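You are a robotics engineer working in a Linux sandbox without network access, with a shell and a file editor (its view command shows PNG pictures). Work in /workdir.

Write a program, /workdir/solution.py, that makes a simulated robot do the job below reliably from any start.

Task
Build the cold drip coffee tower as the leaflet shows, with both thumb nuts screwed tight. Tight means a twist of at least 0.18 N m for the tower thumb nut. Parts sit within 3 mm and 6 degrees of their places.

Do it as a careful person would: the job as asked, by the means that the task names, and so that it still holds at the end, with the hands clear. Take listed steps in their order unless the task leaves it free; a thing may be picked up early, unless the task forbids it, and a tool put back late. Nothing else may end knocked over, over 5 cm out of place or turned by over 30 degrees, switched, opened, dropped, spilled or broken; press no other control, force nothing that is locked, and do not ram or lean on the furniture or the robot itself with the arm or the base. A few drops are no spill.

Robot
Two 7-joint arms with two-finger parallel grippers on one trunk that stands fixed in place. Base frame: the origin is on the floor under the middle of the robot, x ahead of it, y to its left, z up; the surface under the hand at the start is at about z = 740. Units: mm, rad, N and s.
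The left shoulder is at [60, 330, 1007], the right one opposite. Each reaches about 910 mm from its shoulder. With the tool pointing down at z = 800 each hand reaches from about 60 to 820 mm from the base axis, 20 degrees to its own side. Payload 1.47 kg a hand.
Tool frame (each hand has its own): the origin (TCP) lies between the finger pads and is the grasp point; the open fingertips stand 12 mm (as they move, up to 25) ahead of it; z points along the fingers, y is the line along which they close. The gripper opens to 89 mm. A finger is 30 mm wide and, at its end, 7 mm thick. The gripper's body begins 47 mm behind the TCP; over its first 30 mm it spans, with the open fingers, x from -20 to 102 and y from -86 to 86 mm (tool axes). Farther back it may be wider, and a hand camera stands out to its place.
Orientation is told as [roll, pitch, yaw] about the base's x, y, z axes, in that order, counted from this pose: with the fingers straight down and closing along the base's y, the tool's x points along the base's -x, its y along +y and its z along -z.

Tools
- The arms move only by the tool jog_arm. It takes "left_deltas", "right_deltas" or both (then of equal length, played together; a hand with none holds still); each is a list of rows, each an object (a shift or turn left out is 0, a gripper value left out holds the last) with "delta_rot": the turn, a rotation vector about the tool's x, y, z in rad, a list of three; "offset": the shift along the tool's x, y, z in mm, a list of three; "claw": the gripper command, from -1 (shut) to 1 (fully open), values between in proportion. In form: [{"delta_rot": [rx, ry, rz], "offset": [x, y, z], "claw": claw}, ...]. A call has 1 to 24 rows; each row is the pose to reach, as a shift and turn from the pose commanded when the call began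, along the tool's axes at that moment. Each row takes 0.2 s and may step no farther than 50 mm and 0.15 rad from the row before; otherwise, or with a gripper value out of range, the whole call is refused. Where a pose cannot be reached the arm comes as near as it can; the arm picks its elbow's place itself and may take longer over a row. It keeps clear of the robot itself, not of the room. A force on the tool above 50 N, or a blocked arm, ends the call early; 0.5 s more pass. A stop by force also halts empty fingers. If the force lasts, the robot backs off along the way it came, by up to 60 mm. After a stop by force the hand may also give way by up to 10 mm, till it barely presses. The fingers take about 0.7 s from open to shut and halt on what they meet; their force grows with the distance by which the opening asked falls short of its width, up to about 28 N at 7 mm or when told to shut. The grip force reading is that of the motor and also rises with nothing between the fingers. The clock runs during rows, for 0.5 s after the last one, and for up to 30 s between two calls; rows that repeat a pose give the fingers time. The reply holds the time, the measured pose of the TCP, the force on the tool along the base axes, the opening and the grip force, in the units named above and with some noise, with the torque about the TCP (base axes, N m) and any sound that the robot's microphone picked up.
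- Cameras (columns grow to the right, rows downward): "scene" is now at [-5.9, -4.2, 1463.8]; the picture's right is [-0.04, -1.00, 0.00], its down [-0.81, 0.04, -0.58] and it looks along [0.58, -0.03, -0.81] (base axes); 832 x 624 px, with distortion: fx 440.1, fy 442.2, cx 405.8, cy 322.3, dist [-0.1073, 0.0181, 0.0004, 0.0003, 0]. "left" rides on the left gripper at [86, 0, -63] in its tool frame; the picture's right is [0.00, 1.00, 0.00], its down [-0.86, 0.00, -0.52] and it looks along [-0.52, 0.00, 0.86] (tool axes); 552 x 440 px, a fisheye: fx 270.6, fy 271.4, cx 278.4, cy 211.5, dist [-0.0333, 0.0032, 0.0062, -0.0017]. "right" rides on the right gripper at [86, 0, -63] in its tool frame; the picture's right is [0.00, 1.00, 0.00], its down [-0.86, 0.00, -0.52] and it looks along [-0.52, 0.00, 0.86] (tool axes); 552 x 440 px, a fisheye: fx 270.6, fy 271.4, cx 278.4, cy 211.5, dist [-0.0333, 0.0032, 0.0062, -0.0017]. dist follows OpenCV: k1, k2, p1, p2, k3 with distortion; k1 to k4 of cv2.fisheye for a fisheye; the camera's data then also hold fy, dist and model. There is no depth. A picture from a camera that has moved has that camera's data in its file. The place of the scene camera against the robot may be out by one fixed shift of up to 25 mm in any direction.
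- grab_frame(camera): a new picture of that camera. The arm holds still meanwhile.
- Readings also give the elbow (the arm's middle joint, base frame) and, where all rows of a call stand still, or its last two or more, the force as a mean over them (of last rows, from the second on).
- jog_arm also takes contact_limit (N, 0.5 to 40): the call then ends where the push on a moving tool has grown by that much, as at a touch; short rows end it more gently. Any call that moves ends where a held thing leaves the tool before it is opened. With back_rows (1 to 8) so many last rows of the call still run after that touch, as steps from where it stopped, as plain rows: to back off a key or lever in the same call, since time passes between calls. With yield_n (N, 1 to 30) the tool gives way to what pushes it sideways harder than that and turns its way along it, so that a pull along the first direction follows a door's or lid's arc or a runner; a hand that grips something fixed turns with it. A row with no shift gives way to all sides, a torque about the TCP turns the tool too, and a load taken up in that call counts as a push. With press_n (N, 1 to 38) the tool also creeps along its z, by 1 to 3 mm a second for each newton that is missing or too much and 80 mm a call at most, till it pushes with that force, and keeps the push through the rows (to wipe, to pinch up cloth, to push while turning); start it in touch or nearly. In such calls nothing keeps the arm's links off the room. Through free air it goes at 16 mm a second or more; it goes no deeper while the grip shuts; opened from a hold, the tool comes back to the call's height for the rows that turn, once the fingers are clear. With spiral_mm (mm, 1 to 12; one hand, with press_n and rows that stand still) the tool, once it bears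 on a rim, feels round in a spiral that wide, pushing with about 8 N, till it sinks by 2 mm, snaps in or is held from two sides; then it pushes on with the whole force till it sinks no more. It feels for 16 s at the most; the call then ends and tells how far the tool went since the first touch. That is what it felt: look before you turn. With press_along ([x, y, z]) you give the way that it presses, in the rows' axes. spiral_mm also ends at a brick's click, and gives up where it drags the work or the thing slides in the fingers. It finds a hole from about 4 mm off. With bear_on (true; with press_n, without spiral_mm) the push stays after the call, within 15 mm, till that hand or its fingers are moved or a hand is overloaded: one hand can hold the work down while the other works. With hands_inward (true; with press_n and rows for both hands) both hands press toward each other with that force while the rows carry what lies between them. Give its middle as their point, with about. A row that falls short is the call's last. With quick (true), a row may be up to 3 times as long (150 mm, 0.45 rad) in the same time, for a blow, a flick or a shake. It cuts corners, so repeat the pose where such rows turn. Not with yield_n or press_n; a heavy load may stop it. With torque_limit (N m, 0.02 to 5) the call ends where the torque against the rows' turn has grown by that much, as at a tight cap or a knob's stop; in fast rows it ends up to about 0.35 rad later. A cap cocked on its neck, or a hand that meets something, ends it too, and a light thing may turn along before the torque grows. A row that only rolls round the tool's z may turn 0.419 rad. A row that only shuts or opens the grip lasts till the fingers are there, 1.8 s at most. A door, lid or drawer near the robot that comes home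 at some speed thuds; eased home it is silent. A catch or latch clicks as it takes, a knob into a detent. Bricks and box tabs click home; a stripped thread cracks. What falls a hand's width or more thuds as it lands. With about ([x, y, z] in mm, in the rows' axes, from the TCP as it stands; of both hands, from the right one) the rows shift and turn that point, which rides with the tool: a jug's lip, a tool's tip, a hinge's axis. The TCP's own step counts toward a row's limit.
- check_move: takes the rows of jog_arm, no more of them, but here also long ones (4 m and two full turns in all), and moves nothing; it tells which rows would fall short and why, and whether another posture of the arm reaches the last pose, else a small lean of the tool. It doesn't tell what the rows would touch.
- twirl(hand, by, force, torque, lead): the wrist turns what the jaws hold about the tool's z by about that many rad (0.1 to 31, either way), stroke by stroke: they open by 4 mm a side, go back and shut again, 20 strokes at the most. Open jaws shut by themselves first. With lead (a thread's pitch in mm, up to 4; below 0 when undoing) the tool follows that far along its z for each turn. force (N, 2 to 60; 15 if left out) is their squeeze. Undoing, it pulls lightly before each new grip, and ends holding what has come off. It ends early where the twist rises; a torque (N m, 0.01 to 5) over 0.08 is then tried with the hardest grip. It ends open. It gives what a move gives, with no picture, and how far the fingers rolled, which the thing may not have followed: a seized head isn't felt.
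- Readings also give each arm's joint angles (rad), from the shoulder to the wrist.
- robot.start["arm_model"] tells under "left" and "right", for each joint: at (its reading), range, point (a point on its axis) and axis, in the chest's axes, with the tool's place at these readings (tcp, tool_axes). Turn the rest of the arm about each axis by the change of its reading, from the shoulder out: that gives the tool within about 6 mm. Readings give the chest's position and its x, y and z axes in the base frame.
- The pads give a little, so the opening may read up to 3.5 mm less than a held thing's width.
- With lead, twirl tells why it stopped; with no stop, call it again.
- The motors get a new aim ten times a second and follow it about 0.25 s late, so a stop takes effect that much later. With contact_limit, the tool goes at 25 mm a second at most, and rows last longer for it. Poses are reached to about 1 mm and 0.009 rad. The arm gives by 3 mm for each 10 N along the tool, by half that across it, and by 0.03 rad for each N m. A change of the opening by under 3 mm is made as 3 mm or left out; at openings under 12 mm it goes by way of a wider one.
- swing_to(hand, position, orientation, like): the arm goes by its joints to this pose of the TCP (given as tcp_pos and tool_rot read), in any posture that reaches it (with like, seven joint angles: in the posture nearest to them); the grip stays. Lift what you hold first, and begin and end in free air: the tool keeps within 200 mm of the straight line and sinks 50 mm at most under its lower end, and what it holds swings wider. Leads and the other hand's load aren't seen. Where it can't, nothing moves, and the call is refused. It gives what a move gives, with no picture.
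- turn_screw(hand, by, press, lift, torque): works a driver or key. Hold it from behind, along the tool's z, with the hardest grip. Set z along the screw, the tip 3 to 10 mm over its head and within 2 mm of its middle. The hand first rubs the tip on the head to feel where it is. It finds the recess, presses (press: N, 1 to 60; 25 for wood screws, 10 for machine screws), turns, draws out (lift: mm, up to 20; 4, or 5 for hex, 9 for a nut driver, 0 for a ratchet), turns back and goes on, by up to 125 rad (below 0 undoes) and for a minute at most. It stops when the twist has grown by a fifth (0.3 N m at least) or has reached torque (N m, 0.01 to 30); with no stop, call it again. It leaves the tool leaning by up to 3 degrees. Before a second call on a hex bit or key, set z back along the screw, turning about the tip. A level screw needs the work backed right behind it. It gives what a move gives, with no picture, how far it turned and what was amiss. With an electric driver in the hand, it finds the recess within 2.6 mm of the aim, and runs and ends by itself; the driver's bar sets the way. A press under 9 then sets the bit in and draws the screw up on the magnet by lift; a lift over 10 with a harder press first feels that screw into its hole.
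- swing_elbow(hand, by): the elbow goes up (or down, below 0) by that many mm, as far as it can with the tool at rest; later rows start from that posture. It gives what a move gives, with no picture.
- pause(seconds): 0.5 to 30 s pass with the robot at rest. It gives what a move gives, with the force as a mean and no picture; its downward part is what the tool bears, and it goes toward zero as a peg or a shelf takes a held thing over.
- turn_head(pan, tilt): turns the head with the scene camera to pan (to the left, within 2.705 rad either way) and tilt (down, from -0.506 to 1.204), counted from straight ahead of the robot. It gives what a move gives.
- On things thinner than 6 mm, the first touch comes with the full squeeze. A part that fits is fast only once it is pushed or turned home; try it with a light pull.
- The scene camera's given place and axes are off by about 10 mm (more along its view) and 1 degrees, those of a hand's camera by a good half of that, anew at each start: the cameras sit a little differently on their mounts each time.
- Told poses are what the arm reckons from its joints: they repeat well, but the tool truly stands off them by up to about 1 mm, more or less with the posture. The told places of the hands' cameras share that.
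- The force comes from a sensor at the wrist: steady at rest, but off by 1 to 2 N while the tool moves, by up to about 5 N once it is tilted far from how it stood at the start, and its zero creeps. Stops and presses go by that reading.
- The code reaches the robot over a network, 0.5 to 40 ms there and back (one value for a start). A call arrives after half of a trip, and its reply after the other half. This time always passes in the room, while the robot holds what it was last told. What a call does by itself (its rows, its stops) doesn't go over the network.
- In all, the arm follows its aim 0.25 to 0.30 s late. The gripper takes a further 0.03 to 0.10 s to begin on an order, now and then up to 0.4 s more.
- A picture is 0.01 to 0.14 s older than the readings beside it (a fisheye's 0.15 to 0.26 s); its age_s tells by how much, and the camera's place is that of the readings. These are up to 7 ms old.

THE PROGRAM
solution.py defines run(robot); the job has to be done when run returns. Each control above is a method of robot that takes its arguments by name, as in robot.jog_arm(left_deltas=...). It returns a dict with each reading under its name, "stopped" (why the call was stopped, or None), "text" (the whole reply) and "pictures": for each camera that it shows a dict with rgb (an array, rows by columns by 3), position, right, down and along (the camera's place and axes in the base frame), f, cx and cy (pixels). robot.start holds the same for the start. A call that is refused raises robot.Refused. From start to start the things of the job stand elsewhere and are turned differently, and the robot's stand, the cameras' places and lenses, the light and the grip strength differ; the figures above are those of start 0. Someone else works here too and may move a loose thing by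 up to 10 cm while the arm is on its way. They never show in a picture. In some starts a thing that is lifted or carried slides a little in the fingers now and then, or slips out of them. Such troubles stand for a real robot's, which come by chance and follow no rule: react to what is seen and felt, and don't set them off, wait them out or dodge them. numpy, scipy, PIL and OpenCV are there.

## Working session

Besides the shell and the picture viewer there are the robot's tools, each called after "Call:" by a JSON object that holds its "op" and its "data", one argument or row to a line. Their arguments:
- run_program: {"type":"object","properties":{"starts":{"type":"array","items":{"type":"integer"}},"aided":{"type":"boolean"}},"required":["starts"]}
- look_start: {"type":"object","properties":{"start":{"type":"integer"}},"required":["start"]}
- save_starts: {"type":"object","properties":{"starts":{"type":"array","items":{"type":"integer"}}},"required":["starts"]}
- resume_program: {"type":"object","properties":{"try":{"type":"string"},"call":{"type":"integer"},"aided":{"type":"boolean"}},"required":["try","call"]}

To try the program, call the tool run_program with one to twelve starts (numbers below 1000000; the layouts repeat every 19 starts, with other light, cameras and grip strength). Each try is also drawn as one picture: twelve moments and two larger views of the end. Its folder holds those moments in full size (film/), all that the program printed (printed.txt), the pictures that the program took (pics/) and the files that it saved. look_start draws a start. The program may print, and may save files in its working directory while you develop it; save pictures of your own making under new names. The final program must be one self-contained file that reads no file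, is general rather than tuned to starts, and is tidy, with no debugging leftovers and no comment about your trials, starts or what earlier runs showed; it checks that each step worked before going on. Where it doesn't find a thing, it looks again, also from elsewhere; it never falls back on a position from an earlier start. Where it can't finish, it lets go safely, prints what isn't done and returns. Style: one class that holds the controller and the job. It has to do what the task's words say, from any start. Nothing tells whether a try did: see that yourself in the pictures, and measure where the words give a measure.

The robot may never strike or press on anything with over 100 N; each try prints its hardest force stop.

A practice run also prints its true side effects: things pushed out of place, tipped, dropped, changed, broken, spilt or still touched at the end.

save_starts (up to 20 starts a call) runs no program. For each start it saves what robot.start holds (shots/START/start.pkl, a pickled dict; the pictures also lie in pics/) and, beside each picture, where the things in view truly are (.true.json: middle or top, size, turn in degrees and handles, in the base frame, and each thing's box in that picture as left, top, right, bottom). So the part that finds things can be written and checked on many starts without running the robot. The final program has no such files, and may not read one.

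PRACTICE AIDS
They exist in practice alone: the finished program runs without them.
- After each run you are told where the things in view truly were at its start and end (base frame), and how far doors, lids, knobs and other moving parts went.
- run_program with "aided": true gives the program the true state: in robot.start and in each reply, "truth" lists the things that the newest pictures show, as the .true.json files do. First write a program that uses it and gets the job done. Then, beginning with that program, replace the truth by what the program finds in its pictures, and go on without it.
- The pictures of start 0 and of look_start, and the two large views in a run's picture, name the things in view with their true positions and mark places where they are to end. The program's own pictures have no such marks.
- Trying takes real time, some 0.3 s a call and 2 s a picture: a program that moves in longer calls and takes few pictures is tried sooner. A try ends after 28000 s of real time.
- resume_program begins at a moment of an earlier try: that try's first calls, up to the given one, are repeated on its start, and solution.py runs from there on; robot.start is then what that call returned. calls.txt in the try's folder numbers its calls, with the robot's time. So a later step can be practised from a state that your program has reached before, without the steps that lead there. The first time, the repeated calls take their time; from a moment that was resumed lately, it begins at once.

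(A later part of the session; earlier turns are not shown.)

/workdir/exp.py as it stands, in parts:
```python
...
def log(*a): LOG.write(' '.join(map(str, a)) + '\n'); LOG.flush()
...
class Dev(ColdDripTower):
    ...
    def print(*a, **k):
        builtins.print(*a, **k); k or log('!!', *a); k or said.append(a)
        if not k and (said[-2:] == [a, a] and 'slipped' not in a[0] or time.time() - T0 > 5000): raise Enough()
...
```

View /workdir/runs/023_start19/film.png

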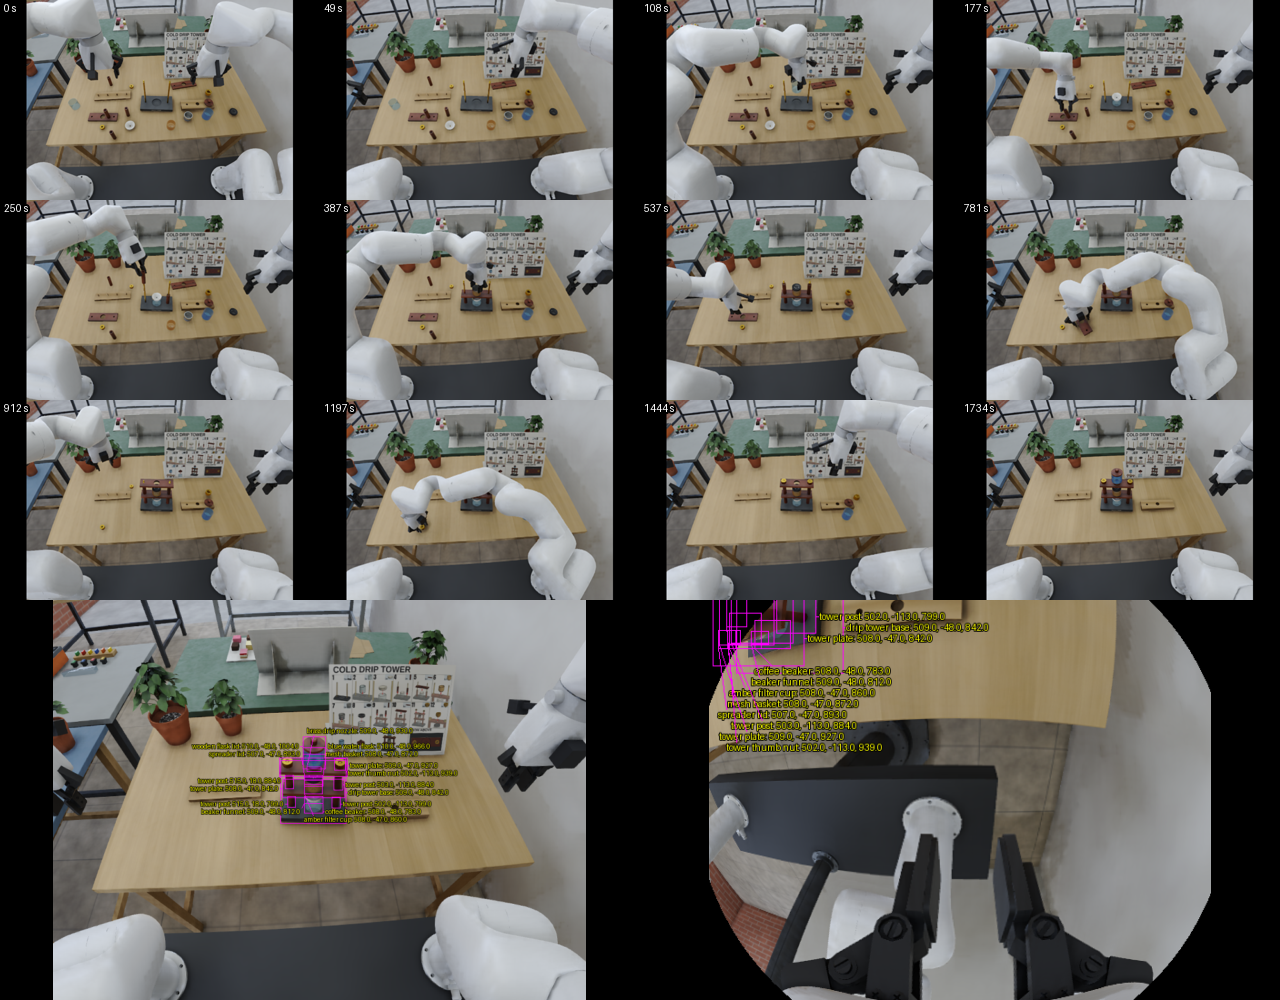

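```bash
cd /workdir; python - <<'EOF'
import re
L=open('runs/023_start19/log.txt').read().split('\n')
i=[k for k,l in enumerate(L) if l.startswith('== plate 182')]
for l in L[i[0]:i[0]+400]:
    if l.startswith('== nut'): break
    if l.startswith('   #'):
        m=re.search(r'(#\d+) jog_arm . t\d+ (\[.*?\]) (\[.*?\]) (F\[.*?\]) w(\S+) (\S+) (.{0,12})',l)
        if m and m[6] in('4.5','9.0'): print('  ',m[1],m[2],m[3],m[4],end='')
        elif ' pic ' in l and 0: print(l)
    else: print(l[:170])
EOF
```

```text
== plate 182 0 call 275 real 743
pick left plate[436.7 271.1 740. ]t0.0 tilt 0 grasp [ 0.  0. 25.] open 70 pick [436.71 271.11 765.01   1.51  -0.    -0.  ] place [508.54 -46.16 947.01   1.47   0.     0. 
  confirm plate[437.2 270.3 739.9]t0.0 s0.76 n160
  confirm plate[437.2 270.2 740. ]t0.0 s0.76 n160
  gauge plate[510.4 -45.3 964.7]t0.9 s0.66 n140
  gauge plate[510.5 -45.3 964.7]t1.4 s0.75 n140
  load [-0.9 -0.5 25.5] change [-0.4 -0.5  0.4]
  fit_tower base[504.9 -46.5 740. ]t0.0 s0.42 n126
  seat [505.2 -46.7 922. ] yaw 1.530
  gauge plate[505.3 -46.9 951.3]t0.1 s0.83 n140
  gauge plate[505.3 -46.9 951.3]t0.1 s0.83 n140
  load [-0.9 -0.7 25.4] change [ 0.  -0.2 -0.2]
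  fit_tower base[505.1 -46.7 740. ]t0.0 s0.46 n132
  seat [505.3 -46.7 922. ] yaw 1.533
   #295 [505.2, -47.4, 969.5] [-0.003, 0.019, 1.539] F[-0.9, -0.2, 0.4]  sink to 930.0 -> [506.  -47.  944.1] True
   #296 [505.1, -47.3, 969.5] [-0.005, 0.019, 1.541] F[-0.9, 0.2, 1.0]  sink to 923.1 -> [505.9 -46.9 944.1] True
   #298 [505.9, -47.7, 969.6] [-0.005, 0.021, 1.541] F[-1.3, 0.5, 0.7]  sink to 926.0 -> [506.7 -47.4 944.2] True
   #300 [506.2, -46.5, 969.5] [0.004, 0.023, 1.55] F[-1.2, 0.3, 1.2]  sink to 926.2 -> [506.8 -46.2 944.1] True
   #302 [503.9, -46.5, 968.6] [-0.007, 0.011, 1.531] F[-1.1, 0.1, 0.6]  sink to 926.2 -> [504.8 -45.9 943.2] True
   #304 [504.3, -47.7, 969.0] [-0.002, 0.019, 1.533] F[-0.9, -0.2, 0.6]  sink to 926.2 -> [505.1 -47.3 943.6] True
   #306 [505.0, -48.1, 969.3] [0.0, 0.021, 1.55] F[-1.3, 0.3, 0.7]  sink to 926.2 -> [505.7 -47.8 943.9] True
   #308 [505.9, -47.9, 969.1] [0.0, 0.021, 1.533] F[-0.9, 0.6, 0.6]  sink to 926.4 -> [506.6 -47.6 943.7] True
   #310 [507.4, -48.1, 969.5] [-0.009, 0.023, 1.533] F[-0.9, 0.2, 0.9]  sink to 926.0 -> [508.3 -47.8 944.1] True
   #312 [506.9, -46.5, 969.7] [-0.001, 0.023, 1.548] F[-0.8, 0.5, 0.3]  sink to 925.7 -> [507.6 -46.2 944.3] True
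   #314 [505.3, -46.2, 968.4] [-0.004, 0.009, 1.529] F[-1.0, -0.6, 0.5]  sink to 926.1 -> [506.1 -45.6 943. ] True
   #316 [505.7, -44.3, 969.5] [-0.006, 0.027, 1.541] F[-1.0, 0.0, 0.3]  sink to 926.2 -> [506.6 -44.1 944.1] True
   #318 [503.4, -46.4, 968.6] [0.0, 0.011, 1.552] F[-1.0, 0.0, 0.7]  sink to 925.7 -> [504.1 -45.8 943.2] True
   #320 [503.9, -46.3, 969.1] [-0.005, 0.023, 1.527] F[-0.7, 0.1, 0.4]  sink to 926.4 -> [504.7 -46.  943.7] True
   #322 [502.4, -48.1, 969.4] [-0.009, 0.028, 1.534] F[-1.4, 0.7, 1.5]  sink to 925.9 -> [503.3 -48.  944. ] True
   #324 [503.9, -48.5, 968.7] [0.004, 0.012, 1.549] F[-1.3, 1.1, -0.4]  sink to 926.5 -> [504.5 -47.9 943.3] True
   #326 [505.0, -50.1, 969.4] [-0.004, 0.026, 1.531] F[-1.0, 0.4, 0.2]  sink to 926.6 -> [505.8 -49.9 944. ] True
   #328 [505.9, -49.4, 970.0] [-0.001, 0.014, 1.539] F[-0.6, -0.1, 0.1]  sink to 926.1 -> [506.6 -48.9 944.6] True
  gauge plate[507.9 -48.3 966.5]t0.6 s0.77 n141
  gauge plate[507.9 -48.3 966.5]t0.7 s0.77 n141
  load [-1.  -0.4 25.5] change [-0.1  0.3  0.1]
  fit_tower base[505.5 -46.6 740. ]t0.0 s0.41 n123
  seat [505.5 -46.6 922. ] yaw 1.536
  gauge plate[505.7 -46.3 951.7]t0.2 s0.84 n141
  gauge plate[505.7 -46.3 951.7]t0.2 s0.84 n141
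  load [-0.9 -0.5 25.4] change [ 0.1 -0.2 -0.1]
  fit_tower base[505.5 -46.6 740. ]t0.0 s0.41 n123
  seat [505.5 -46.6 922. ] yaw 1.536
   #340 [504.7, -47.1, 969.4] [0.004, 0.025, 1.536] F[-0.3, 0.0, 0.4]  sink to 930.4 -> [505.1 -46.8 944. ] True
   #341 [504.6, -47.1, 969.2] [0.0, 0.023, 1.538] F[-1.1, -0.1, 1.2]  sink to 923.0 -> [505.2 -46.8 943.8] True
   #343 [506.3, -46.8, 969.5] [0.009, 0.028, 1.537] F[-1.1, 0.3, 1.0]  sink to 925.7 -> [506.6 -46.6 944.1] True
   #345 [505.4, -46.0, 969.3] [0.0, 0.026, 1.546] F[-0.6, 0.5, 0.8]  sink to 925.6 -> [505.9 -45.7 943.9] True
   #347 [504.4, -45.9, 969.2] [0.009, 0.023, 1.527] F[-0.9, 0.3, 0.8]  sink to 925.7 -> [504.7 -45.6 943.8] True
   #349 [503.7, -47.6, 968.9] [-0.002, 0.021, 1.538] F[-0.8, 0.2, 1.1]  sink to 925.7 -> [504.3 -47.2 943.5] True
   #351 [503.9, -47.8, 969.4] [0.005, 0.028, 1.541] F[-0.6, 0.0, 1.2]  sink to 926.2 -> [504.3 -47.6 944. ] True
   #353 [505.3, -47.7, 969.3] [0.007, 0.028, 1.524] F[-0.9, 0.3, 0.7]  sink to 925.6 -> [505.7 -47.5 943.9] True
   #355 [506.0, -46.8, 968.9] [0.005, 0.023, 1.534] F[-1.2, 0.1, 0.3]  sink to 925.4 -> [506.4 -46.5 943.5] True
   #357 [507.1, -46.2, 969.5] [0.003, 0.03, 1.552] F[-1.0, 0.1, 0.4]  sink to 925.9 -> [507.6 -46.  944.1] True
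   #359 [505.2, -46.0, 968.6] [0.004, 0.019, 1.526] F[-0.9, -0.7, -0.4]  sink to 925.8 -> [505.7 -45.6 943.2] True
   #361 [504.8, -44.8, 969.3] [0.002, 0.032, 1.534] F[-0.9, 0.4, 0.6]  sink to 926.2 -> [505.3 -44.7 943.9] True
   #363 [503.3, -45.6, 969.1] [-0.002, 0.026, 1.549] F[-0.9, 0.2, 0.8]  sink to 925.7 -> [503.9 -45.3 943.7] True
   #365 [502.1, -46.2, 969.4] [0.009, 0.03, 1.526] F[-0.8, 0.2, 0.5]  sink to 925.5 -> [502.4 -46.  944. ] True
   #367 [502.9, -47.6, 969.8] [0.009, 0.021, 1.532] F[-1.3, 0.4, 0.9]  sink to 925.4 -> [503.2 -47.2 944.4] True
   #369 [503.6, -48.4, 968.2] [-0.004, 0.012, 1.55] F[-1.1, 0.1, 0.2]  sink to 926.1 -> [504.3 -47.8 942.8] True
   #371 [503.9, -49.3, 969.3] [0.007, 0.031, 1.524] F[-0.8, 0.2, 0.7]  sink to 925.9 -> [504.3 -49.2 943.9] True
   #373 [506.0, -49.6, 969.3] [0.007, 0.032, 1.533] F[-1.3, 0.3, 0.6]  sink to 926.0 -> [506.4 -49.5 943.9] True
!! Setback: the plate does not go into its seat
== clear 375
  gauge plate[399.9 160.7 810.4]t0.3 s0.78 n141
  gauge plate[399.9 160.7 810.4]t0.4 s0.79 n141
  load [-0.5 -0.4 25.4] change [ 0.4  0.2 -0.1]
   #380 [400.9, 159.6, 772.6] [0.004, 0.037, -2.616] F[-1.1, 0.4, -0.7]  sink to 747.0 -> [401.1 160.  747.2] False
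   #381 [400.8, 159.3, 765.0] [0.003, 0.033, -2.616] F[-1.0, 0.4, 1.0]  sink to 734.0 -> [400.9 159.7 739.6] True
  confirm plate[400.6 160.  739.7]t0.0 s0.80 n160
  confirm plate[400.6 160.  739.7]t0.0 s0.80 n160
== survey 387
  fit_tower base[507.4 -47.4 740. ]t0.0 s0.43 n3757
truth beaker[508.0, -47.0, 783.0]t0 funnel[509.0, -47.0, 812.0]t0 cup[508.0, -47.0, 860.0]t0 basket[507.0, -46.0, 872.0]t0 lid[506.0, -46.0, 893.0]t0 lid[482.0, -361.0, 7
found base[507.4 -47.4 740. ]t0.0s0.67 plate[400.2 160.1 740. ]t0.0s0.60 block[ 481.7 -294.4  740. ]t0.0s0.55 rack[589.3 230.  740. ]t0.0s0.52 nozzle[ 563.  -385.3  740. 
== plate 182 0 call 423 real 1181
pick right plate[400.2 160.1 740. ]t0.0 tilt 0 grasp [ 0.  0. 25.] open 70 pick [400.16 160.12 765.01   3.66   0.    -0.  ] place [507.42 -47.42 947.01   4.62  -0.    -0.
  confirm plate[399.8 159.2 740.7]t0.0 s0.79 n175
  confirm plate[399.6 159.1 740.3]t0.0 s0.73 n127
  gauge plate[506.3 -47.8 967. ]t0.3 s0.81 n141
  gauge plate[506.3 -47.8 967. ]t0.3 s0.81 n141
  load [ 0.6 -1.  24.1] change [ 0.1 -1.  -0.9]
  fit_tower base[505.6 -46.3 740. ]t0.0 s0.43 n212
  seat [504.8 -46.  922. ] yaw 1.475
  gauge plate[505.1 -45.9 951. ]t0.2 s0.81 n141
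  gauge plate[505.1 -45.9 951. ]t0.2 s0.81 n141
  load [ 0.6 -1.  24.2] change [ 0.  -0.   0.1]
  fit_tower base[504.1 -46.3 740. ]t0.0 s0.45 n242
  seat [504.  -46.1 922. ] yaw 1.473
   #442 [504.9, -46.6, 968.6] [-0.002, -0.003, -1.662] F[-0.8, -0.3, 0.3]  sink to 929.6 -> [503.9 -46.  944.4] True
   #443 [504.9, -46.8, 968.6] [0.002, -0.002, -1.663] F[-0.8, -0.3, 0.7]  sink to 923.4 -> [504.  -46.1 944.4] True
   #445 [506.0, -46.6, 968.7] [0.0, -0.002, -1.663] F[-0.6, -0.3, 0.3]  sink to 926.4 -> [505.  -45.9 944.5] True
   #447 [505.2, -45.6, 968.6] [-0.007, 0.0, -1.655] F[-0.7, -0.2, 0.3]  sink to 926.0 -> [504.  -44.9 944.4] True
   #449 [504.7, -45.5, 968.9] [0.002, -0.005, -1.672] F[-1.0, 0.0, 0.9]  sink to 926.3 -> [503.8 -44.9 944.7] True
   #451 [503.9, -46.8, 968.8] [-0.007, -0.004, -1.662] F[-0.8, -0.3, 0.6]  sink to 926.3 -> [502.7 -46.2 944.6] True
   #453 [504.1, -47.4, 968.5] [0.002, -0.002, -1.653] F[-1.0, -0.7, 0.4]  sink to 925.9 -> [503.2 -46.7 944.3] True
   #455 [505.8, -47.3, 968.7] [0.0, -0.002, -1.67] F[-0.9, 0.1, 0.5]  sink to 926.6 -> [504.8 -46.6 944.5] True
   #457 [506.8, -47.0, 968.4] [-0.005, -0.002, -1.661] F[-0.5, -0.3, 0.2]  sink to 926.6 -> [505.7 -46.3 944.2] True
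   #459 [506.7, -45.8, 968.6] [-0.005, -0.001, -1.653] F[-1.0, -0.4, 0.5]  sink to 926.2 -> [505.6 -45.1 944.4] True
   #461 [505.7, -44.4, 969.0] [0.004, -0.007, -1.669] F[-0.9, -0.1, 0.8]  sink to 926.3 -> [504.8 -43.9 944.8] True
   #463 [504.3, -44.0, 968.9] [-0.005, -0.005, -1.669] F[-0.6, -0.1, 0.7]  sink to 925.9 -> [503.2 -43.4 944.7] True
   #465 [503.8, -45.0, 968.5] [-0.005, -0.002, -1.646] F[-0.4, -0.1, 0.1]  sink to 925.8 -> [502.7 -44.3 944.3] True
   #467 [503.1, -45.9, 968.3] [0.002, -0.002, -1.677] F[-0.9, -0.6, 0.5]  sink to 927.1 -> [502.2 -45.2 944.1] True
   #469 [502.7, -47.7, 968.4] [-0.002, -0.002, -1.662] F[-0.6, 0.1, 0.1]  sink to 926.8 -> [501.7 -47.  944.2] True
   #471 [502.9, -48.2, 968.8] [-0.002, -0.002, -1.651] F[-0.6, 0.1, 0.1]  sink to 925.9 -> [501.9 -47.5 944.6] True
   #473 [504.9, -48.5, 968.6] [-0.002, -0.004, -1.667] F[-0.7, -0.3, 0.1]  sink to 925.5 -> [503.9 -47.9 944.4] True
   #475 [505.5, -48.7, 968.4] [-0.002, -0.004, -1.667] F[-0.6, 0.0, 0.3]  sink to 926.0 -> [504.5 -48.1 944.2] True
  gauge plate[504.8 -48.  966.5]t0.2 s0.77 n142
  gauge plate[504.8 -48.  966.5]t0.2 s0.77 n141
  load [ 0.6 -1.1 23.8] change [-0.1 -0.1 -0.4]
  fit_tower base[503.9 -47.1 740. ]t0.0 s0.51 n189
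  seat [503.9 -47.1 922. ] yaw 1.483
  gauge plate[503.8 -47.3 950.6]t0.2 s0.76 n141
  gauge plate[503.8 -47.3 950.6]t0.2 s0.76 n141
  load [ 0.6 -1.3 24.3] change [ 0.  -0.2  0.5]
  fit_tower base[503.9 -47.2 740. ]t0.0 s0.54 n219
  seat [503.8 -47.2 922. ] yaw 1.482
   #487 [505.6, -47.8, 968.2] [0.0, -0.003, -1.66] F[-0.8, -0.1, -0.1]  sink to 930.2 -> [504.3 -47.2 943.9] True
   #488 [505.4, -48.0, 968.2] [0.003, -0.002, -1.658] F[-1.0, -0.2, -0.2]  sink to 922.9 -> [504.2 -47.4 943.9] True
   #490 [507.2, -47.7, 967.6] [-0.005, 0.01, -1.658] F[-0.9, -1.0, 1.0]  sink to 925.6 -> [505.9 -46.8 943.3] True
   #492 [505.5, -46.2, 968.4] [0.003, -0.004, -1.648] F[-0.8, -0.4, 0.0]  sink to 925.5 -> [504.3 -45.6 944.1] True
   #494 [505.3, -46.9, 968.7] [-0.004, -0.007, -1.675] F[-0.8, 0.0, 0.6]  sink to 925.9 -> [503.9 -46.4 944.4] True
   #496 [504.5, -48.0, 968.3] [0.0, -0.005, -1.662] F[-0.8, -0.2, -0.2]  sink to 925.5 -> [503.2 -47.4 944. ] True
   #498 [504.8, -48.7, 968.4] [0.0, -0.005, -1.648] F[-0.7, -0.2, -0.3]  sink to 925.6 -> [503.5 -48.1 944.1] True
   #500 [506.2, -48.9, 968.3] [0.0, -0.004, -1.665] F[-0.8, 0.0, 0.1]  sink to 925.6 -> [504.9 -48.3 944. ] True
   #502 [507.9, -48.1, 949.6] [0.0, -0.004, -1.665] F[-0.8, -0.3, -0.6]  sink to 925.6 -> [506.6 -47.5 925.3] False
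   #503 [508.2, -47.9, 945.8] [0.0, -0.004, -1.665] F[-0.9, -0.3, 0.4]  sink to 916.0 -> [506.9 -47.3 921.5] True
  sits plate[506.9 -47.3 922. ]t0.3 s0.80 n149
!! Setback: the plate does not sit as it should
== clear 507
== survey 509
  fit_tower base[506.1 -47.9 740. ]t0.0 s0.45 n2629
```

```bash
cd /workdir; grep -n -A24 '== plate 182 0 call 275' runs/023_start19/log.txt | cut -c1-150; cat ov.py; grep -n -A32 '== plate 182 0 call 423' runs/023_start19/log.txt | grep -E 'pic|fit_tower' | cut -c1-100
```

```text
455:== plate 182 0 call 275 real 743
456-   #276 check 'every row is in reach'
457-pick left plate[436.7 271.1 740. ]t0.0 tilt 0 grasp [ 0.  0. 25.] open 70 pick [436.71 271.11 765.01   1.51  -0.    -0.  ] place [508.54 -46.16 94
458-   #277 jog_arm l t537 [437.4, 270.6, 835.3] [0.005, -0.002, 1.506] F[-0.7, 0.2, 0.3] w30.0   q[0.197, -0.065, -0.042, 2.536, -0.005, 0.675, -1.47
459-   #278 jog_arm l t538 [437.5, 271.3, 835.4] [-0.003, -0.002, 1.508] F[-0.5, 0.1, 0.2] w69.9   q[0.197, -0.07, -0.042, 2.545, -0.007, 0.663, -1.47
460-   #279 pic left no.63
461-  confirm plate[437.2 270.3 739.9]t0.0 s0.76 n160
462-  confirm plate[437.2 270.2 740. ]t0.0 s0.76 n160
463-   #280 jog_arm l t539 [437.4, 270.8, 830.4] [0.005, 0.007, 1.508] F[-0.9, 0.3, 0.1] w69.9   q[0.197, -0.052, -0.045, 2.539, 0.009, 0.658, -1.489]
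464-   #281 jog_arm l t544 [437.5, 269.7, 765.0] [-0.001, -0.002, 1.507] F[-0.6, 0.0, 0.2] w69.9 6.0 
465-   #282 jog_arm l t545 [437.4, 269.7, 765.1] [-0.002, -0.002, 1.499] F[-0.5, 0.0, 0.2] w52.1   q[0.195, 0.136, -0.035, 2.573, 0.009, 0.431, -1.489
466-   #283 jog_arm l t546 [437.3, 269.6, 834.7] [-0.002, -0.002, 1.499] F[-0.7, 0.4, -0.5] w52.1   q[0.194, -0.066, -0.035, 2.541, -0.005, 0.663, -1.
467-   #284 jog_arm l t550 [460.3, 92.9, 881.0] [-0.002, 0.0, 1.485] F[-0.6, -0.1, -0.2] w52.1   q[0.367, 0.094, 0.171, 2.192, -0.021, 0.853, -1.105]
468-   #285 jog_arm l t553 [509.9, -46.2, 990.2] [0.002, 0.0, 1.477] F[-0.9, 0.2, -0.3] w52.1   q[0.494, 0.401, 0.258, 1.461, -0.103, 1.295, -0.904]
469-   #286 jog_arm l t555 [553.9, -50.6, 990.5] [0.0, 0.0, 1.477] F[-0.8, 0.7, -0.2] w52.1   q[0.494, 0.555, 0.241, 1.229, -0.129, 1.374, -0.939]
470-   #287 pic left no.64
471-   #288 jog_arm l t556 [465.5, -41.1, 990.2] [0.002, 0.0, 1.477] F[-0.8, 0.0, -0.5] w52.1   q[0.492, 0.265, 0.284, 1.651, -0.079, 1.237, -0.871]
472-   #289 pic left no.65
473-   #290 jog_arm l t557 [509.9, -46.2, 990.2] [0.002, -0.002, 1.477] F[-0.6, 0.3, -0.5] w52.1   q[0.487, 0.403, 0.267, 1.459, -0.108, 1.295, -0.902
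474-   #291 pic left no.66
475-  gauge plate[510.4 -45.3 964.7]t0.9 s0.66 n140
476-  gauge plate[510.5 -45.3 964.7]t1.4 s0.75 n140
477-  load [-0.9 -0.5 25.5] change [-0.4 -0.5  0.4]
478-  fit_tower base[504.9 -46.5 740. ]t0.0 s0.42 n126
479-  seat [505.2 -46.7 922. ] yaw 1.530
from dev import *
def looked(d,n):
    f=sorted(glob.glob(f'{d}/pics/*.png'))[2+n]; st=pickle.load(open(f'{d}/look_{n}.pkl','rb'))
    T=ColdDripTower(Fake(0)); T.mount=st['mount']; T.things=[Record(**t) for t in st['things']]; T.tower=[T.things[i] for i in st['tower']]
    for t in T.things: t.solids=SHAPES[t.kind].solids
    v=T.view(*pic(f),st['opening']); F=v.fingers
    part=min(T.loose(),key=lambda t:np.linalg.norm(T.middle(t)-F.p))
    pose=T.pose_of(v.hand,F.p,F.R); T.pose=lambda h:pose.copy()
    T.load=Record(hand=v.hand,thing=part,R=F.R.T@part.R,p=F.R.T@(part.p-F.p))
    return T,v,part
def near(T,v,things,at,sc=4,crop=440):
    im=draw(T,v,things,sc); c=(T.project(v,at[None])[0]+.5)*sc; c=np.array(im.shape[1::-1])-c
    return cv2.getRectSubPix(im,(crop,crop),(float(round(c[0])),float(round(c[1]))))
if __name__=='__main__':
    d=glob.glob(f'runs/{sys.argv[1]}*')[0]; sc=float(sys.argv[2]); ims=[]
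    for n in map(int,sys.argv[3:]):
        T,v,part=looked(d,n); im=near(T,v,[part]+T.tower,T.middle(part),sc); cv2.putText(im,f'{n} {part.kind}',(5,20),0,.6,(0,0,255),2); ims.append(im)
    while len(ims)%3 and len(ims)>3: ims.append(ims[0]*0)
    cv2.imwrite('/tmp/o.png',np.vstack([np.hstack(ims[i:i+3]) for i in range(0,len(ims),3)]))
678-pick right plate[400.2 160.1 740. ]t0.0 tilt 0 grasp [ 0.  0. 25.] open 70 pick [400.16 160.12 7
681-   #427 pic right no.90
690-   #434 pic right no.91
692-   #436 pic right no.92
694-   #438 pic right no.93
698-  fit_tower base[505.6 -46.3 740. ]t0.0 s0.43 n212
701-   #440 pic right no.94
705-  fit_tower base[504.1 -46.3 740. ]t0.0 s0.45 n242
```

```bash
cd /workdir; export OMP_NUM_THREADS=1; python ov.py 023_start19 2.6 64 65 66 91 92 93
```

```text
(no output)
```

View /tmp/o.png

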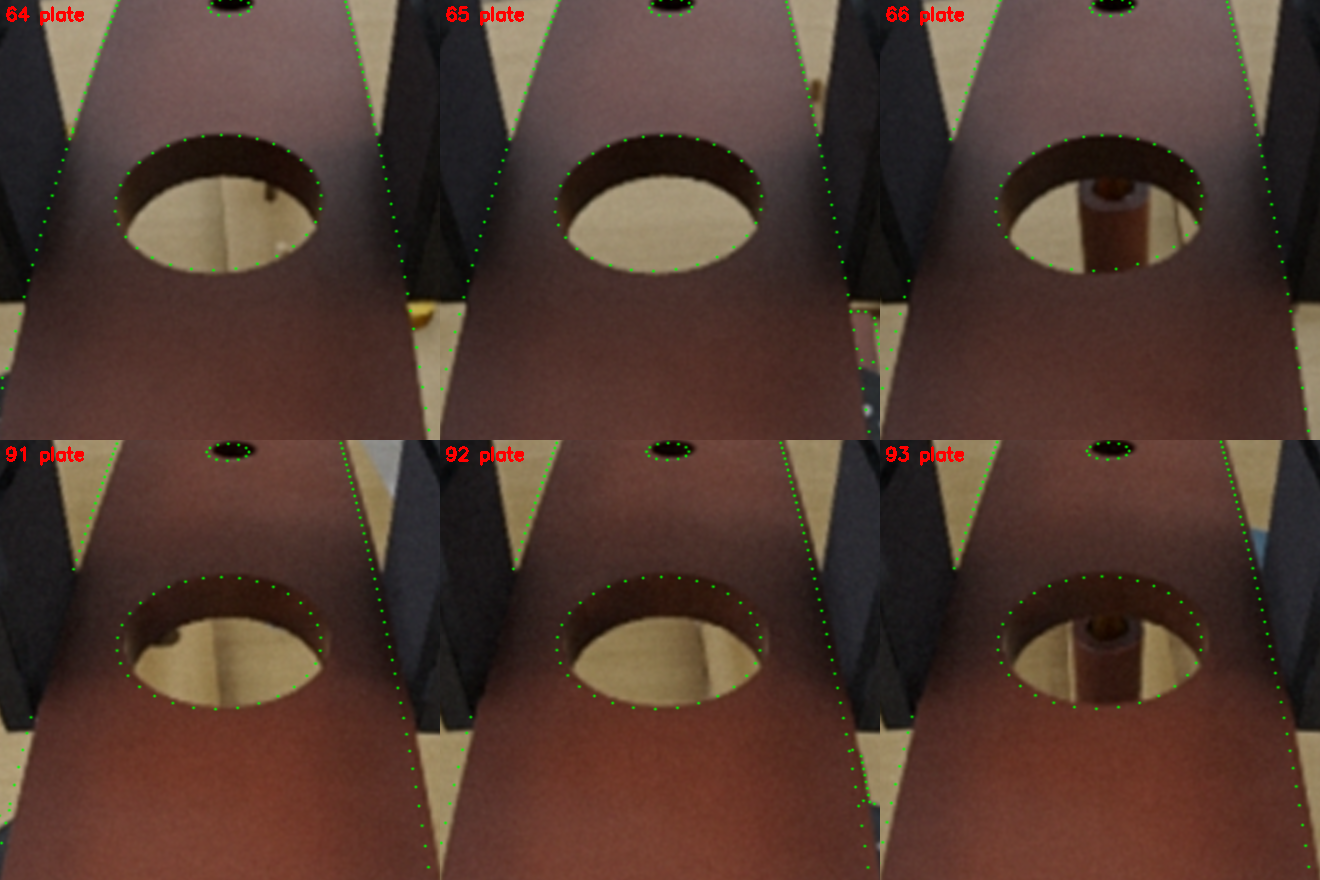

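```bash
cd /workdir; cat > pk.py <<'EOF'
import sys,glob,re,numpy as np
lim=int(sys.argv[2]) if len(sys.argv)>2 else 6
for d in sorted(glob.glob(f'runs/{sys.argv[1]}_*')):
    L=open(d+'/log.txt').read().split('\n'); B=[]; 
    for l in L:
        if l.startswith('pick'): B.append([l])
        elif B: B[-1].append(l)
    for b in B:
        S=[l for l in b if l.startswith('  sink')]
        if len(S)>lim:
            v=lambda l:np.array(re.search(r'\[(.*?)\]',l)[1].split(),float)
            seats=[(v(l)[:2].tolist(),l.split('yaw')[1].strip()) for l in b if l.startswith('  seat')]
            print(d[5:],b[0].split('[')[0][5:],re.search(r'tilt (\S+)',b[0])[1],'pics',[l.split('no.')[1] for l in b if ' pic ' in l],'plan',re.search(r'place \[(.*)',b[0])[1].split()[:2],'seats',seats)
            print('    fit',[l.split()[-2:] for l in b if l.startswith('  fit_tower')][:4],'sits',[l[7:] for l in b if l.startswith('  sits')])
            s0=v(S[0]); print('    ',' '.join(f"{(v(l)-s0)[0]:.1f},{(v(l)-s0)[1]:.1f},{v(l)[2]:.0f}" for l in S[:26]))
EOF
python pk.py 023 | grep -v '^023_start19' | cut -c1-420 | tail -n +5
```

```text
023_start25 right beaker 24 pics ['17', '18', '19', '20'] plan ['579.47', '-128.93'] seats [([579.6, -117.6], '-0.006'), ([579.4, -117.6], '-0.007')]
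    fit [['s0.80', 'n367'], ['s0.60', 'n621']] sits ['beaker[ 579.7 -117.6  756.9]t0.4 s0.49 n105']
     0.0,0.0,763 0.0,0.0,763 1.3,0.1,763 0.3,0.6,763 -0.5,1.1,761 -0.5,1.0,761 0.5,1.0,763 0.0,2.3,757
023_start25 right plate 0 pics ['35', '36', '37', '38', '39', '40', '41', '42', '43', '44'] plan ['594.14', '-116.83'] seats [([579.7, -116.0], '-0.016'), ([579.7, -116.2], '-0.013'), ([578.8, -117.8], '-0.015'), ([578.8, -117.7], '-0.016')]
    fit [['s0.52', 'n340'], ['s0.55', 'n410'], ['s0.54', 'n347'], ['s0.58', 'n387']] sits ['plate[ 579.4 -117.7  838.7]t0.4 s0.74 n117']
     0.0,0.0,932 -0.2,-0.2,910 0.0,-0.2,844 0.0,-0.2,843 0.0,-0.1,844 0.2,0.1,844 0.2,0.1,845 -0.1,-0.1,843 0.2,-0.4,843 0.0,-0.5,844 0.2,0.0,844 0.2,0.4,843 0.5,-0.4,844 0.1,0.5,844 0.4,0.4,845 -0.1,0.5,843 -0.3,0.6,843 -1.0,-0.3,843 -1.0,-1.4,843 -1.1,-1.2,843 0.1,-0.8,930 -0.2,-0.8,909 0.2,-1.1,845 0.1,-1.3,839
023_start30 right plate 0 pics ['52', '53', '54', '55', '56', '57'] plan ['497.49', '124.68'] seats [([481.5, 121.1], '0.240'), ([481.6, 121.2], '0.240')]
    fit [['s0.57', 'n580'], ['s0.57', 'n729']] sits ['plate[481.7 121.8 836.9]t0.1 s0.62 n132']
     0.0,0.0,932 0.2,0.4,909 0.2,0.1,845 0.2,0.4,839 0.1,0.4,839 0.4,0.9,839 0.4,0.5,839
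023_start30 left cup 0 pics ['58', '59', '60', '61'] plan ['481.59', '121.19'] seats [([484.3, 120.9], '0.236'), ([483.8, 120.9], '0.235')]
    fit [['s0.61', 'n307'], ['s0.49', 'n599']] sits ['cup[482.5 121.9 838.4]t0.0 s0.69 n87']
     0.0,0.0,845 -0.3,-0.1,845 1.5,0.6,847 -0.2,0.6,845 -0.6,1.1,845 -0.7,0.0,844 -0.7,-0.8,845 1.0,-1.3,846 2.7,-0.4,846 1.5,0.8,846 0.7,3.2,846 -0.7,1.0,845 -0.9,1.5,844 -1.5,1.2,838
023_start34 right plate 0 pics ['112', '113', '114', '115', '116'] plan ['577.29', '72.69'] seats [([580.1, 73.1], '-0.222'), ([579.8, 73.1], '-0.223')]
    fit [['s0.42', 'n218'], ['s0.56', 'n290']] sits ['plate[578.1  73.  923.7]t0.5 s0.76 n163']
     0.0,0.0,946 0.0,0.1,946 0.7,-0.2,946 0.7,0.9,946 -0.8,0.9,946 -1.0,0.5,946 -1.0,-1.4,946 0.3,-0.9,946 2.5,0.1,946 1.8,1.1,946 1.0,2.0,946 -0.2,1.5,946 -1.3,1.9,946 -2.8,-0.1,944 -3.3,-0.7,944 -0.4,1.2,946 -2.3,0.7,946 -3.4,0.8,943 -4.3,0.1,944 -2.9,-1.1,926 -2.5,-0.9,924
023_start34 right nozzle 24 pics ['146', '147', '148', '149'] plan ['582.77', '61.25'] seats [([578.2, 69.8], '-0.215'), ([577.1, 70.0], '-0.218')]
    fit [['s0.41', 'n670'], ['s0.38', 'n1370']] sits ['nozzle[577.3  71.  913.2]t0.2 s0.62 n52']
     0.0,0.0,921 0.0,0.0,921 1.4,-1.1,921 0.7,1.0,920 -0.9,1.2,920 -0.2,0.2,920 -0.2,-0.6,921 0.5,-1.2,921 1.6,-0.1,921 1.3,1.4,921 1.5,2.0,921 -1.6,2.5,918 -1.7,2.6,918 -0.9,2.5,920 -1.3,2.5,919 -1.4,3.0,914
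023_start35 left post 35 pics ['42', '43', '44', '45', '46'] plan ['634.91', '66.4'] seats [([628.9, 50.6], '2.977'), ([628.8, 50.4], '2.976')]
    fit [['s0.67', 'n818'], ['s0.69', 'n1250']] sits ['post[628.9  50.4 761.6]t0.3 s0.68 n57']
     0.0,0.0,930 0.0,-0.2,922 0.1,-0.4,922 0.2,0.3,924 0.5,0.1,924 0.6,0.8,922 0.2,0.2,920 -0.8,-2.5,770 -1.0,-2.3,760
023_start36 right lid 0 pics ['237', '238', '239', '240'] plan ['447.24', '2.59'] seats [([448.3, 1.9], '1.220'), ([447.7, 1.7], '1.219')]
    fit [['s0.58', 'n636'], ['s0.55', 'n1269']] sits ['lid[447.1   0.3 989.8]t0.4 s0.53 n72']
     0.0,0.0,994 0.0,0.0,994 1.0,0.0,994 0.8,0.4,994 -0.8,0.8,994 -0.7,0.6,994 -1.0,-0.9,994 0.6,-0.6,994 1.4,-0.3,994 1.7,0.9,994 1.9,1.5,994 0.4,1.8,994 -1.3,1.8,994 -2.3,1.1,994 -2.2,0.1,994 -1.5,-1.6,994 -0.3,-2.1,994 0.5,-1.9,994
```

```bash
cd /workdir; awk '/^== lid/{p=1} p' runs/023_start36/log.txt | cut -c1-130 | sed 's/ q\[.*//' | head -48; awk '/^== lid/{p=1} p' runs/023_start36/log.txt | grep -E 'sink|sits' | tail -4
```

```text
== lid 251 0 call 831 real 3015
   #832 check 'every row is in reach'
pick right lid[ 432.9 -307.4  762. ]t0.0 tilt 0 grasp [ 0.   0.  40.5] open 34 pick [ 432.89 -307.41  802.5     3.34   -0.      0.
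   #833 jog_arm r t1910 [432.2, -306.3, 872.9] [-0.005, -0.005, -2.943] F[-0.5, 0.2, 0.0] w63.9  
   #834 jog_arm r t1911 [432.3, -306.4, 873.0] [-0.005, -0.005, -2.943] F[-0.6, 0.3, -0.2] w34.0  
   #835 pic right no.237
  confirm lid[ 433.1 -307.5  761.5]t0.0 s0.56 n86
  confirm lid[ 433.2 -307.4  761.9]t0.0 s0.54 n86
   #836 jog_arm r t1912 [433.3, -308.2, 867.6] [0.004, 0.002, -2.943] F[-0.3, 0.4, -0.3] w34.0  
   #837 jog_arm r t1916 [433.1, -307.4, 802.0] [0.004, 0.0, -2.951] F[-0.5, 0.4, -0.2] w34.0 6.0 
   #838 jog_arm r t1918 [433.0, -307.3, 802.0] [0.004, 0.0, -2.951] F[-0.5, 0.3, -0.1] w16.0  
   #839 jog_arm r t1920 [432.8, -307.2, 872.5] [0.004, 0.0, -2.951] F[-0.2, 0.0, -0.5] w15.6  
   #840 jog_arm r t1924 [447.0, 2.0, 1059.9] [-0.002, -0.002, -2.899] F[-0.4, 0.1, -0.6] w15.6  
   #841 pic right no.238
  gauge lid[ 448.2    2.7 1019.5]t0.2 s0.34 n66
  gauge lid[ 444.     1.5 1012.7]t2.7 s0.42 n64
  load [ 1.4 -0.3 40.4] change [ 1.4 -0.3  0.4]
  fit_tower base[447.6   2.6 740. ]t0.0 s0.58 n636
  seat [448.3   1.9 991. ] yaw 1.220
   #842 jog_arm r t1926 [447.1, 0.6, 1044.5] [-0.002, 0.0, -2.901] F[-0.5, 0.0, -0.3] w15.6 8.0 
   #843 pic right no.239
  gauge lid[ 448.1    1.6 1004. ]t0.2 s0.39 n66
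  gauge lid[445.3   1.  999.4]t2.6 s0.44 n62
  load [ 1.2 -0.6 40.5] change [-0.2 -0.3  0.1]
  fit_tower base[447.2   2.5 740. ]t0.0 s0.55 n1269
  seat [447.7   1.7 991. ] yaw 1.219
   #844 jog_arm r t1928 [447.0, 1.4, 1044.5] [-0.002, 0.0, -2.901] F[-0.3, 0.0, -0.3] w15.6 8.0 
   #845 jog_arm r t1932 [446.9, 1.5, 1034.7] [-0.002, 0.0, -2.901] F[-0.2, -0.2, 0.4] w15.6 4.5 stopped in row 15 (right hand): th
  sink to 985.0 -> [447.9   2.5 994.2] True
   #846 jog_arm r t1933 [446.9, 1.5, 1034.7] [-0.002, 0.0, -2.901] F[0.0, -0.2, 0.5] w15.6 4.5 stopped in row 5 (right hand): the 
  sink to 985.0 -> [447.9   2.5 994.2] True
   #847 jog_arm r t1934 [447.8, 1.6, 1037.7] [-0.002, -0.002, -2.901] F[-0.4, 0.3, -0.3] w15.6  
   #848 jog_arm r t1936 [447.9, 1.5, 1034.5] [-0.002, 0.0, -2.901] F[-0.3, 0.0, 0.5] w15.6 4.5 stopped in row 8 (right hand): the 
  sink to 985.0 -> [448.9   2.5 994. ] True
   #849 jog_arm r t1938 [447.4, 2.6, 1037.6] [-0.002, 0.0, -2.899] F[-0.4, 0.0, -0.2] w15.6  
   #850 jog_arm r t1940 [447.7, 1.9, 1034.7] [-0.002, 0.0, -2.901] F[-0.4, -0.4, 0.2] w15.6 4.5 stopped in row 8 (right hand): the
  sink to 985.0 -> [448.7   2.9 994.2] True
   #851 jog_arm r t1941 [446.2, 2.8, 1037.8] [-0.002, 0.0, -2.899] F[-0.3, 0.1, -0.7] w15.6  
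   #852 jog_arm r t1943 [446.1, 2.3, 1034.9] [-0.002, 0.0, -2.901] F[-0.4, -0.3, 0.4] w15.6 4.5 stopped in row 7 (right hand): the
  sink to 985.0 -> [447.1   3.3 994.4] True
   #853 jog_arm r t1944 [445.0, 2.1, 1037.0] [-0.002, 0.0, -2.901] F[-0.3, 0.1, -0.3] w15.6  
   #854 jog_arm r t1946 [446.2, 2.1, 1034.7] [-0.002, 0.0, -2.901] F[-0.1, 0.1, 0.4] w15.6 4.5 stopped in row 8 (right hand): the 
  sink to 985.0 -> [447.2   3.1 994.2] True
   #855 jog_arm r t1948 [446.0, 0.1, 1037.7] [-0.002, 0.0, -2.901] F[-0.1, 0.4, -0.6] w15.6  
   #856 jog_arm r t1950 [445.9, 0.6, 1034.8] [-0.002, 0.0, -2.901] F[-0.6, 0.1, 0.3] w15.6 4.5 stopped in row 7 (right hand): the 
  sink to 985.0 -> [446.9   1.6 994.3] True
   #857 jog_arm r t1951 [447.2, 0.5, 1037.5] [-0.002, -0.002, -2.901] F[-0.6, 0.1, -0.7] w15.6  
   #858 jog_arm r t1953 [447.5, 0.9, 1034.7] [-0.002, 0.0, -2.901] F[-0.4, 0.3, 0.5] w15.6 4.5 stopped in row 7 (right hand): the 
  sink to 985.0 -> [446.4   0.9 994.1] True
  sink to 985.0 -> [447.6   0.4 994.2] True
  sink to 985.0 -> [448.4   0.6 993.8] True
  sits lid[447.1   0.3 989.8]t0.4 s0.53 n72
```

```bash
cd /workdir; for s in 19 34 31 37 30; do echo "=== $s"; grep -B16 -A3 'fingers missed' runs/023_start$s/log.txt | grep -vE 'jog_arm.*q\[.*\] *$' | cut -c1-190; grep -A70 'fingers missed' runs/023_start$s/log.txt | grep -E '^(truth|pick)' | cut -c1-900 | sed -E 's/(beaker|funnel|cup|basket|post|plate)\[[^]]*\]t0 //g'; done
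```

```text
=== 19
   #597 pic right no.125
  sits nut[514.7  17.5 932.4]t0.9 s0.51 n48
   #599 swing_to r t1388 [299.9, -400.3, 1099.8] [0.002, -0.002, -3.142] F[-0.4, -0.3, -0.3] w38.1   q[-0.286, -0.763, 0.002, 2.292, -0.002, 1.614, -0.286]
== nozzle 174 0 call 599 real 2615
   #600 check 'every row is in reach'
pick right nozzle[ 562.6 -384.8  740. ]t0.0 tilt 0 grasp [ 0.   0.  44.9] open 56 pick [ 562.62 -384.83  784.91    3.14   -0.     -0.  ] place [508.11 -48.07 958.91   3.04   0.     0.  ]
   #603 pic right no.126
  confirm nozzle[ 562.5 -383.8  740.2]t0.0 s0.59 n65
  confirm nozzle[ 562.5 -383.7  740.1]t0.0 s0.59 n65
   #605 jog_arm r t1398 [562.6, -383.2, 785.2] [0.0, -0.002, -3.138] F[-0.7, -0.3, -0.1] w55.9 6.0 
!! Setback: the fingers missed the nozzle
== clear 606
truth lid[507.0, -47.0, 893.0]t0 nozzle[535.0, -435.0, 756.0]t180 lid[482.0, -361.0, 775.0]t0 nut[502.0, -113.0, 939.0]t0
pick right nozzle[ 533.5 -436.7  773. ]t180.0 tilt 120 grasp [10.9  0.   9. ] open 56.0 pick [ 535.78 -449.74  768.05    4.89   -1.05    0.  ] place [ 368.17 -228.17  772.2     2.36    0.52   -0.  ]
=== 34
   #38 pic right no.16
   #40 swing_to r t60 [300.2, -400.2, 1100.0] [0.002, 0.004, -3.14] F[-0.1, -0.3, -0.4] w88.9   q[-0.307, -0.766, 0.016, 2.295, 0.009, 1.609, -0.298]
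truth lid[520.0, -255.0, 775.0]t0 post[611.0, 271.0, 760.0]t90
found plate[601.  234.4 740. ]t0.0s0.67 base[712.3  56.8 740. ]t0.0s0.65 plate[ 670.2 -116.1  740. ]t0.0s0.60 rack[691.3 279.3 740. ]t0.0s0.54 block[ 531.3 -187.7  740. ]t0.0s0.42 post[511.7
== beaker 16 0 call 40 real 182
   #41 check 'every row is in reach'
pick left nozzle[483.5 -20.8 740. ]t0.0 tilt 0 grasp [ 0.   0.  44.9] open 56 pick [483.54 -20.81 784.91   2.36   0.    -0.  ] place [460.   -60.   784.91   2.36  -0.     0.  ]
   #44 pic left no.17
  confirm nozzle[481.6 -21.5 739.9]t0.0 s0.62 n66
  confirm nozzle[481.7 -21.5 740. ]t0.0 s0.62 n66
   #46 jog_arm l t101 [481.9, -21.6, 784.7] [0.002, -0.001, 2.36] F[0.0, -0.3, 0.4] w56.2 6.0 
!! Setback: the fingers missed the nozzle
== clear 47
truth nozzle[530.0, -25.0, 756.0]t180 lid[520.0, -255.0, 775.0]t0 post[611.0, 271.0, 760.0]t90
pick left cup[550.2  42.2 740. ]t0.0 tilt 0 grasp [ 0.   0.  45.5] open 66 pick [550.18  42.22 785.45   2.55  -0.     0.  ] place [460.   -60.   785.45   2.55  -0.     0.  ]
=== 31
   #342 pic right no.83
  sits plate[622.2  54.4 922.2]t0.1 s0.81 n151
   #345 swing_to r t677 [300.3, -400.5, 1100.1] [0.003, 0.002, 3.138] F[0.6, 0.3, 0.4] w62.1   q[-0.281, -0.766, -0.002, 2.293, -0.003, 1.611, -0.279]
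== nut 192 -66.0 call 345 real 973
   #346 check 'every row is in reach'
pick left nut[742.3 391.7 740. ]t0.0 tilt 0 grasp [ 0.   0.  27.8] open 44 pick [742.3  391.72 767.78   1.77   0.    -0.  ] place [625.92 -11.19 966.78   1.84  -0.    -0.  ]
   #349 pic left no.84
  confirm nut[742.3 391.6 739.9]t0.0 s0.70 n48
  confirm nut[742.3 391.5 740. ]t0.0 s0.70 n48
   #351 jog_arm l t688 [742.6, 392.0, 768.0] [-0.004, 0.0, 1.763] F[-0.1, 0.4, 0.1] w43.5 6.0 
!! Setback: the fingers missed the nut
== clear 352
truth lid[623.0, 51.0, 893.0]t0 lid[538.0, -286.0, 775.0]t0 plate[623.0, 54.0, 927.0]t0
pick left nut[451.2 361.6 740. ]t0.0 tilt 0 grasp [ 0.   0.  27.8] open 44 pick [451.24 361.62 767.78   1.77  -0.    -0.  ] place [626.97 -11.94 966.78   1.83  -0.     0.  ]
=== 37
   #398 pic left no.92
  confirm nut[500.4  -0.9 739.9]t0.0 s0.66 n48
  confirm nut[500.4  -0.9 740. ]t0.0 s0.66 n48
   #401 swing_to l t848 [299.7, 399.5, 1100.5] [-0.004, 0.003, 3.138] F[0.4, 0.2, -0.3] w36.4   q[-0.278, -0.77, -0.002, 2.295, -0.003, 1.611, -0.281]
   #402 check 'every row is in reach'
pick right nut[500.4  -0.9 740. ]t0.0 tilt 0 grasp [ 0.   0.  27.8] open 44 pick [500.43  -0.87 767.78   3.93   0.    -0.  ] place [639.66 -84.4  966.78   3.98  -0.     0.  ]
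   #405 pic right no.93
  confirm nut[498.3  -2.6 740.1]t0.0 s0.57 n48
  confirm nut[498.4  -2.8 740. ]t0.0 s0.57 n48
   #407 jog_arm r t858 [498.7, -3.3, 768.1] [0.0, 0.0, -2.363] F[0.1, -0.4, 0.1] w43.9 6.0 
!! Setback: the fingers missed the nut
== clear 408
truth lid[637.0, -17.0, 893.0]t0 lid[591.0, -379.0, 775.0]t0 plate[637.0, -18.0, 842.0]t0
pick right nut[551.2 -70.4 756.2]t169.0 tilt 0 grasp [ 0.   0.  34.6] open 44 pick [547.32 -69.98 776.38   2.4   -0.15  -0.12] place [640.23 -84.93 973.58   2.41  -0.     0.  ]
=== 30
   #59 pic left no.20
  sits beaker[483.2 120.1 755.4]t0.1 s0.68 n105
   #61 swing_to l t132 [300.1, 399.9, 1100.3] [-0.003, 0.0, 3.14] F[-0.5, -0.3, -0.3] w63.6   q[-0.283, -0.764, 0.002, 2.292, -0.002, 1.613, -0.283]
== funnel 65 0 call 61 real 263
   #62 check 'every row is in reach'
pick left funnel[472.4 463.4 740. ]t0.0 tilt 0 grasp [ 0.   0.  30.7] open 72 pick [472.43 463.39 770.65   2.75   0.    -0.  ] place [482.67 120.63 835.65   2.79  -0.    -0.  ]
   #65 pic left no.21
  confirm funnel[472.4 463.3 739.9]t0.0 s0.91 n64
  confirm funnel[472.4 463.3 739.9]t0.0 s0.91 n64
   #67 jog_arm l t142 [472.7, 463.6, 770.4] [-0.005, 0.004, 2.745] F[-0.1, 0.0, -0.4] w71.6 6.0 
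!! Setback: the fingers missed the funnel
== clear 68
truth nozzle[347.0, -218.0, 754.0]t41 lid[460.0, -237.0, 775.0]t0 post[624.0, 373.0, 750.0]t90 post[528.0, 267.0, 789.0]t0
pick left funnel[515.3 540.5 740. ]t0.0 tilt 0 grasp [ 0.   0.  30.7] open 72 pick [515.35 540.51 770.65   3.93  -0.    -0.  ] place [482.64 120.62 835.65   3.97  -0.     0.  ]
```

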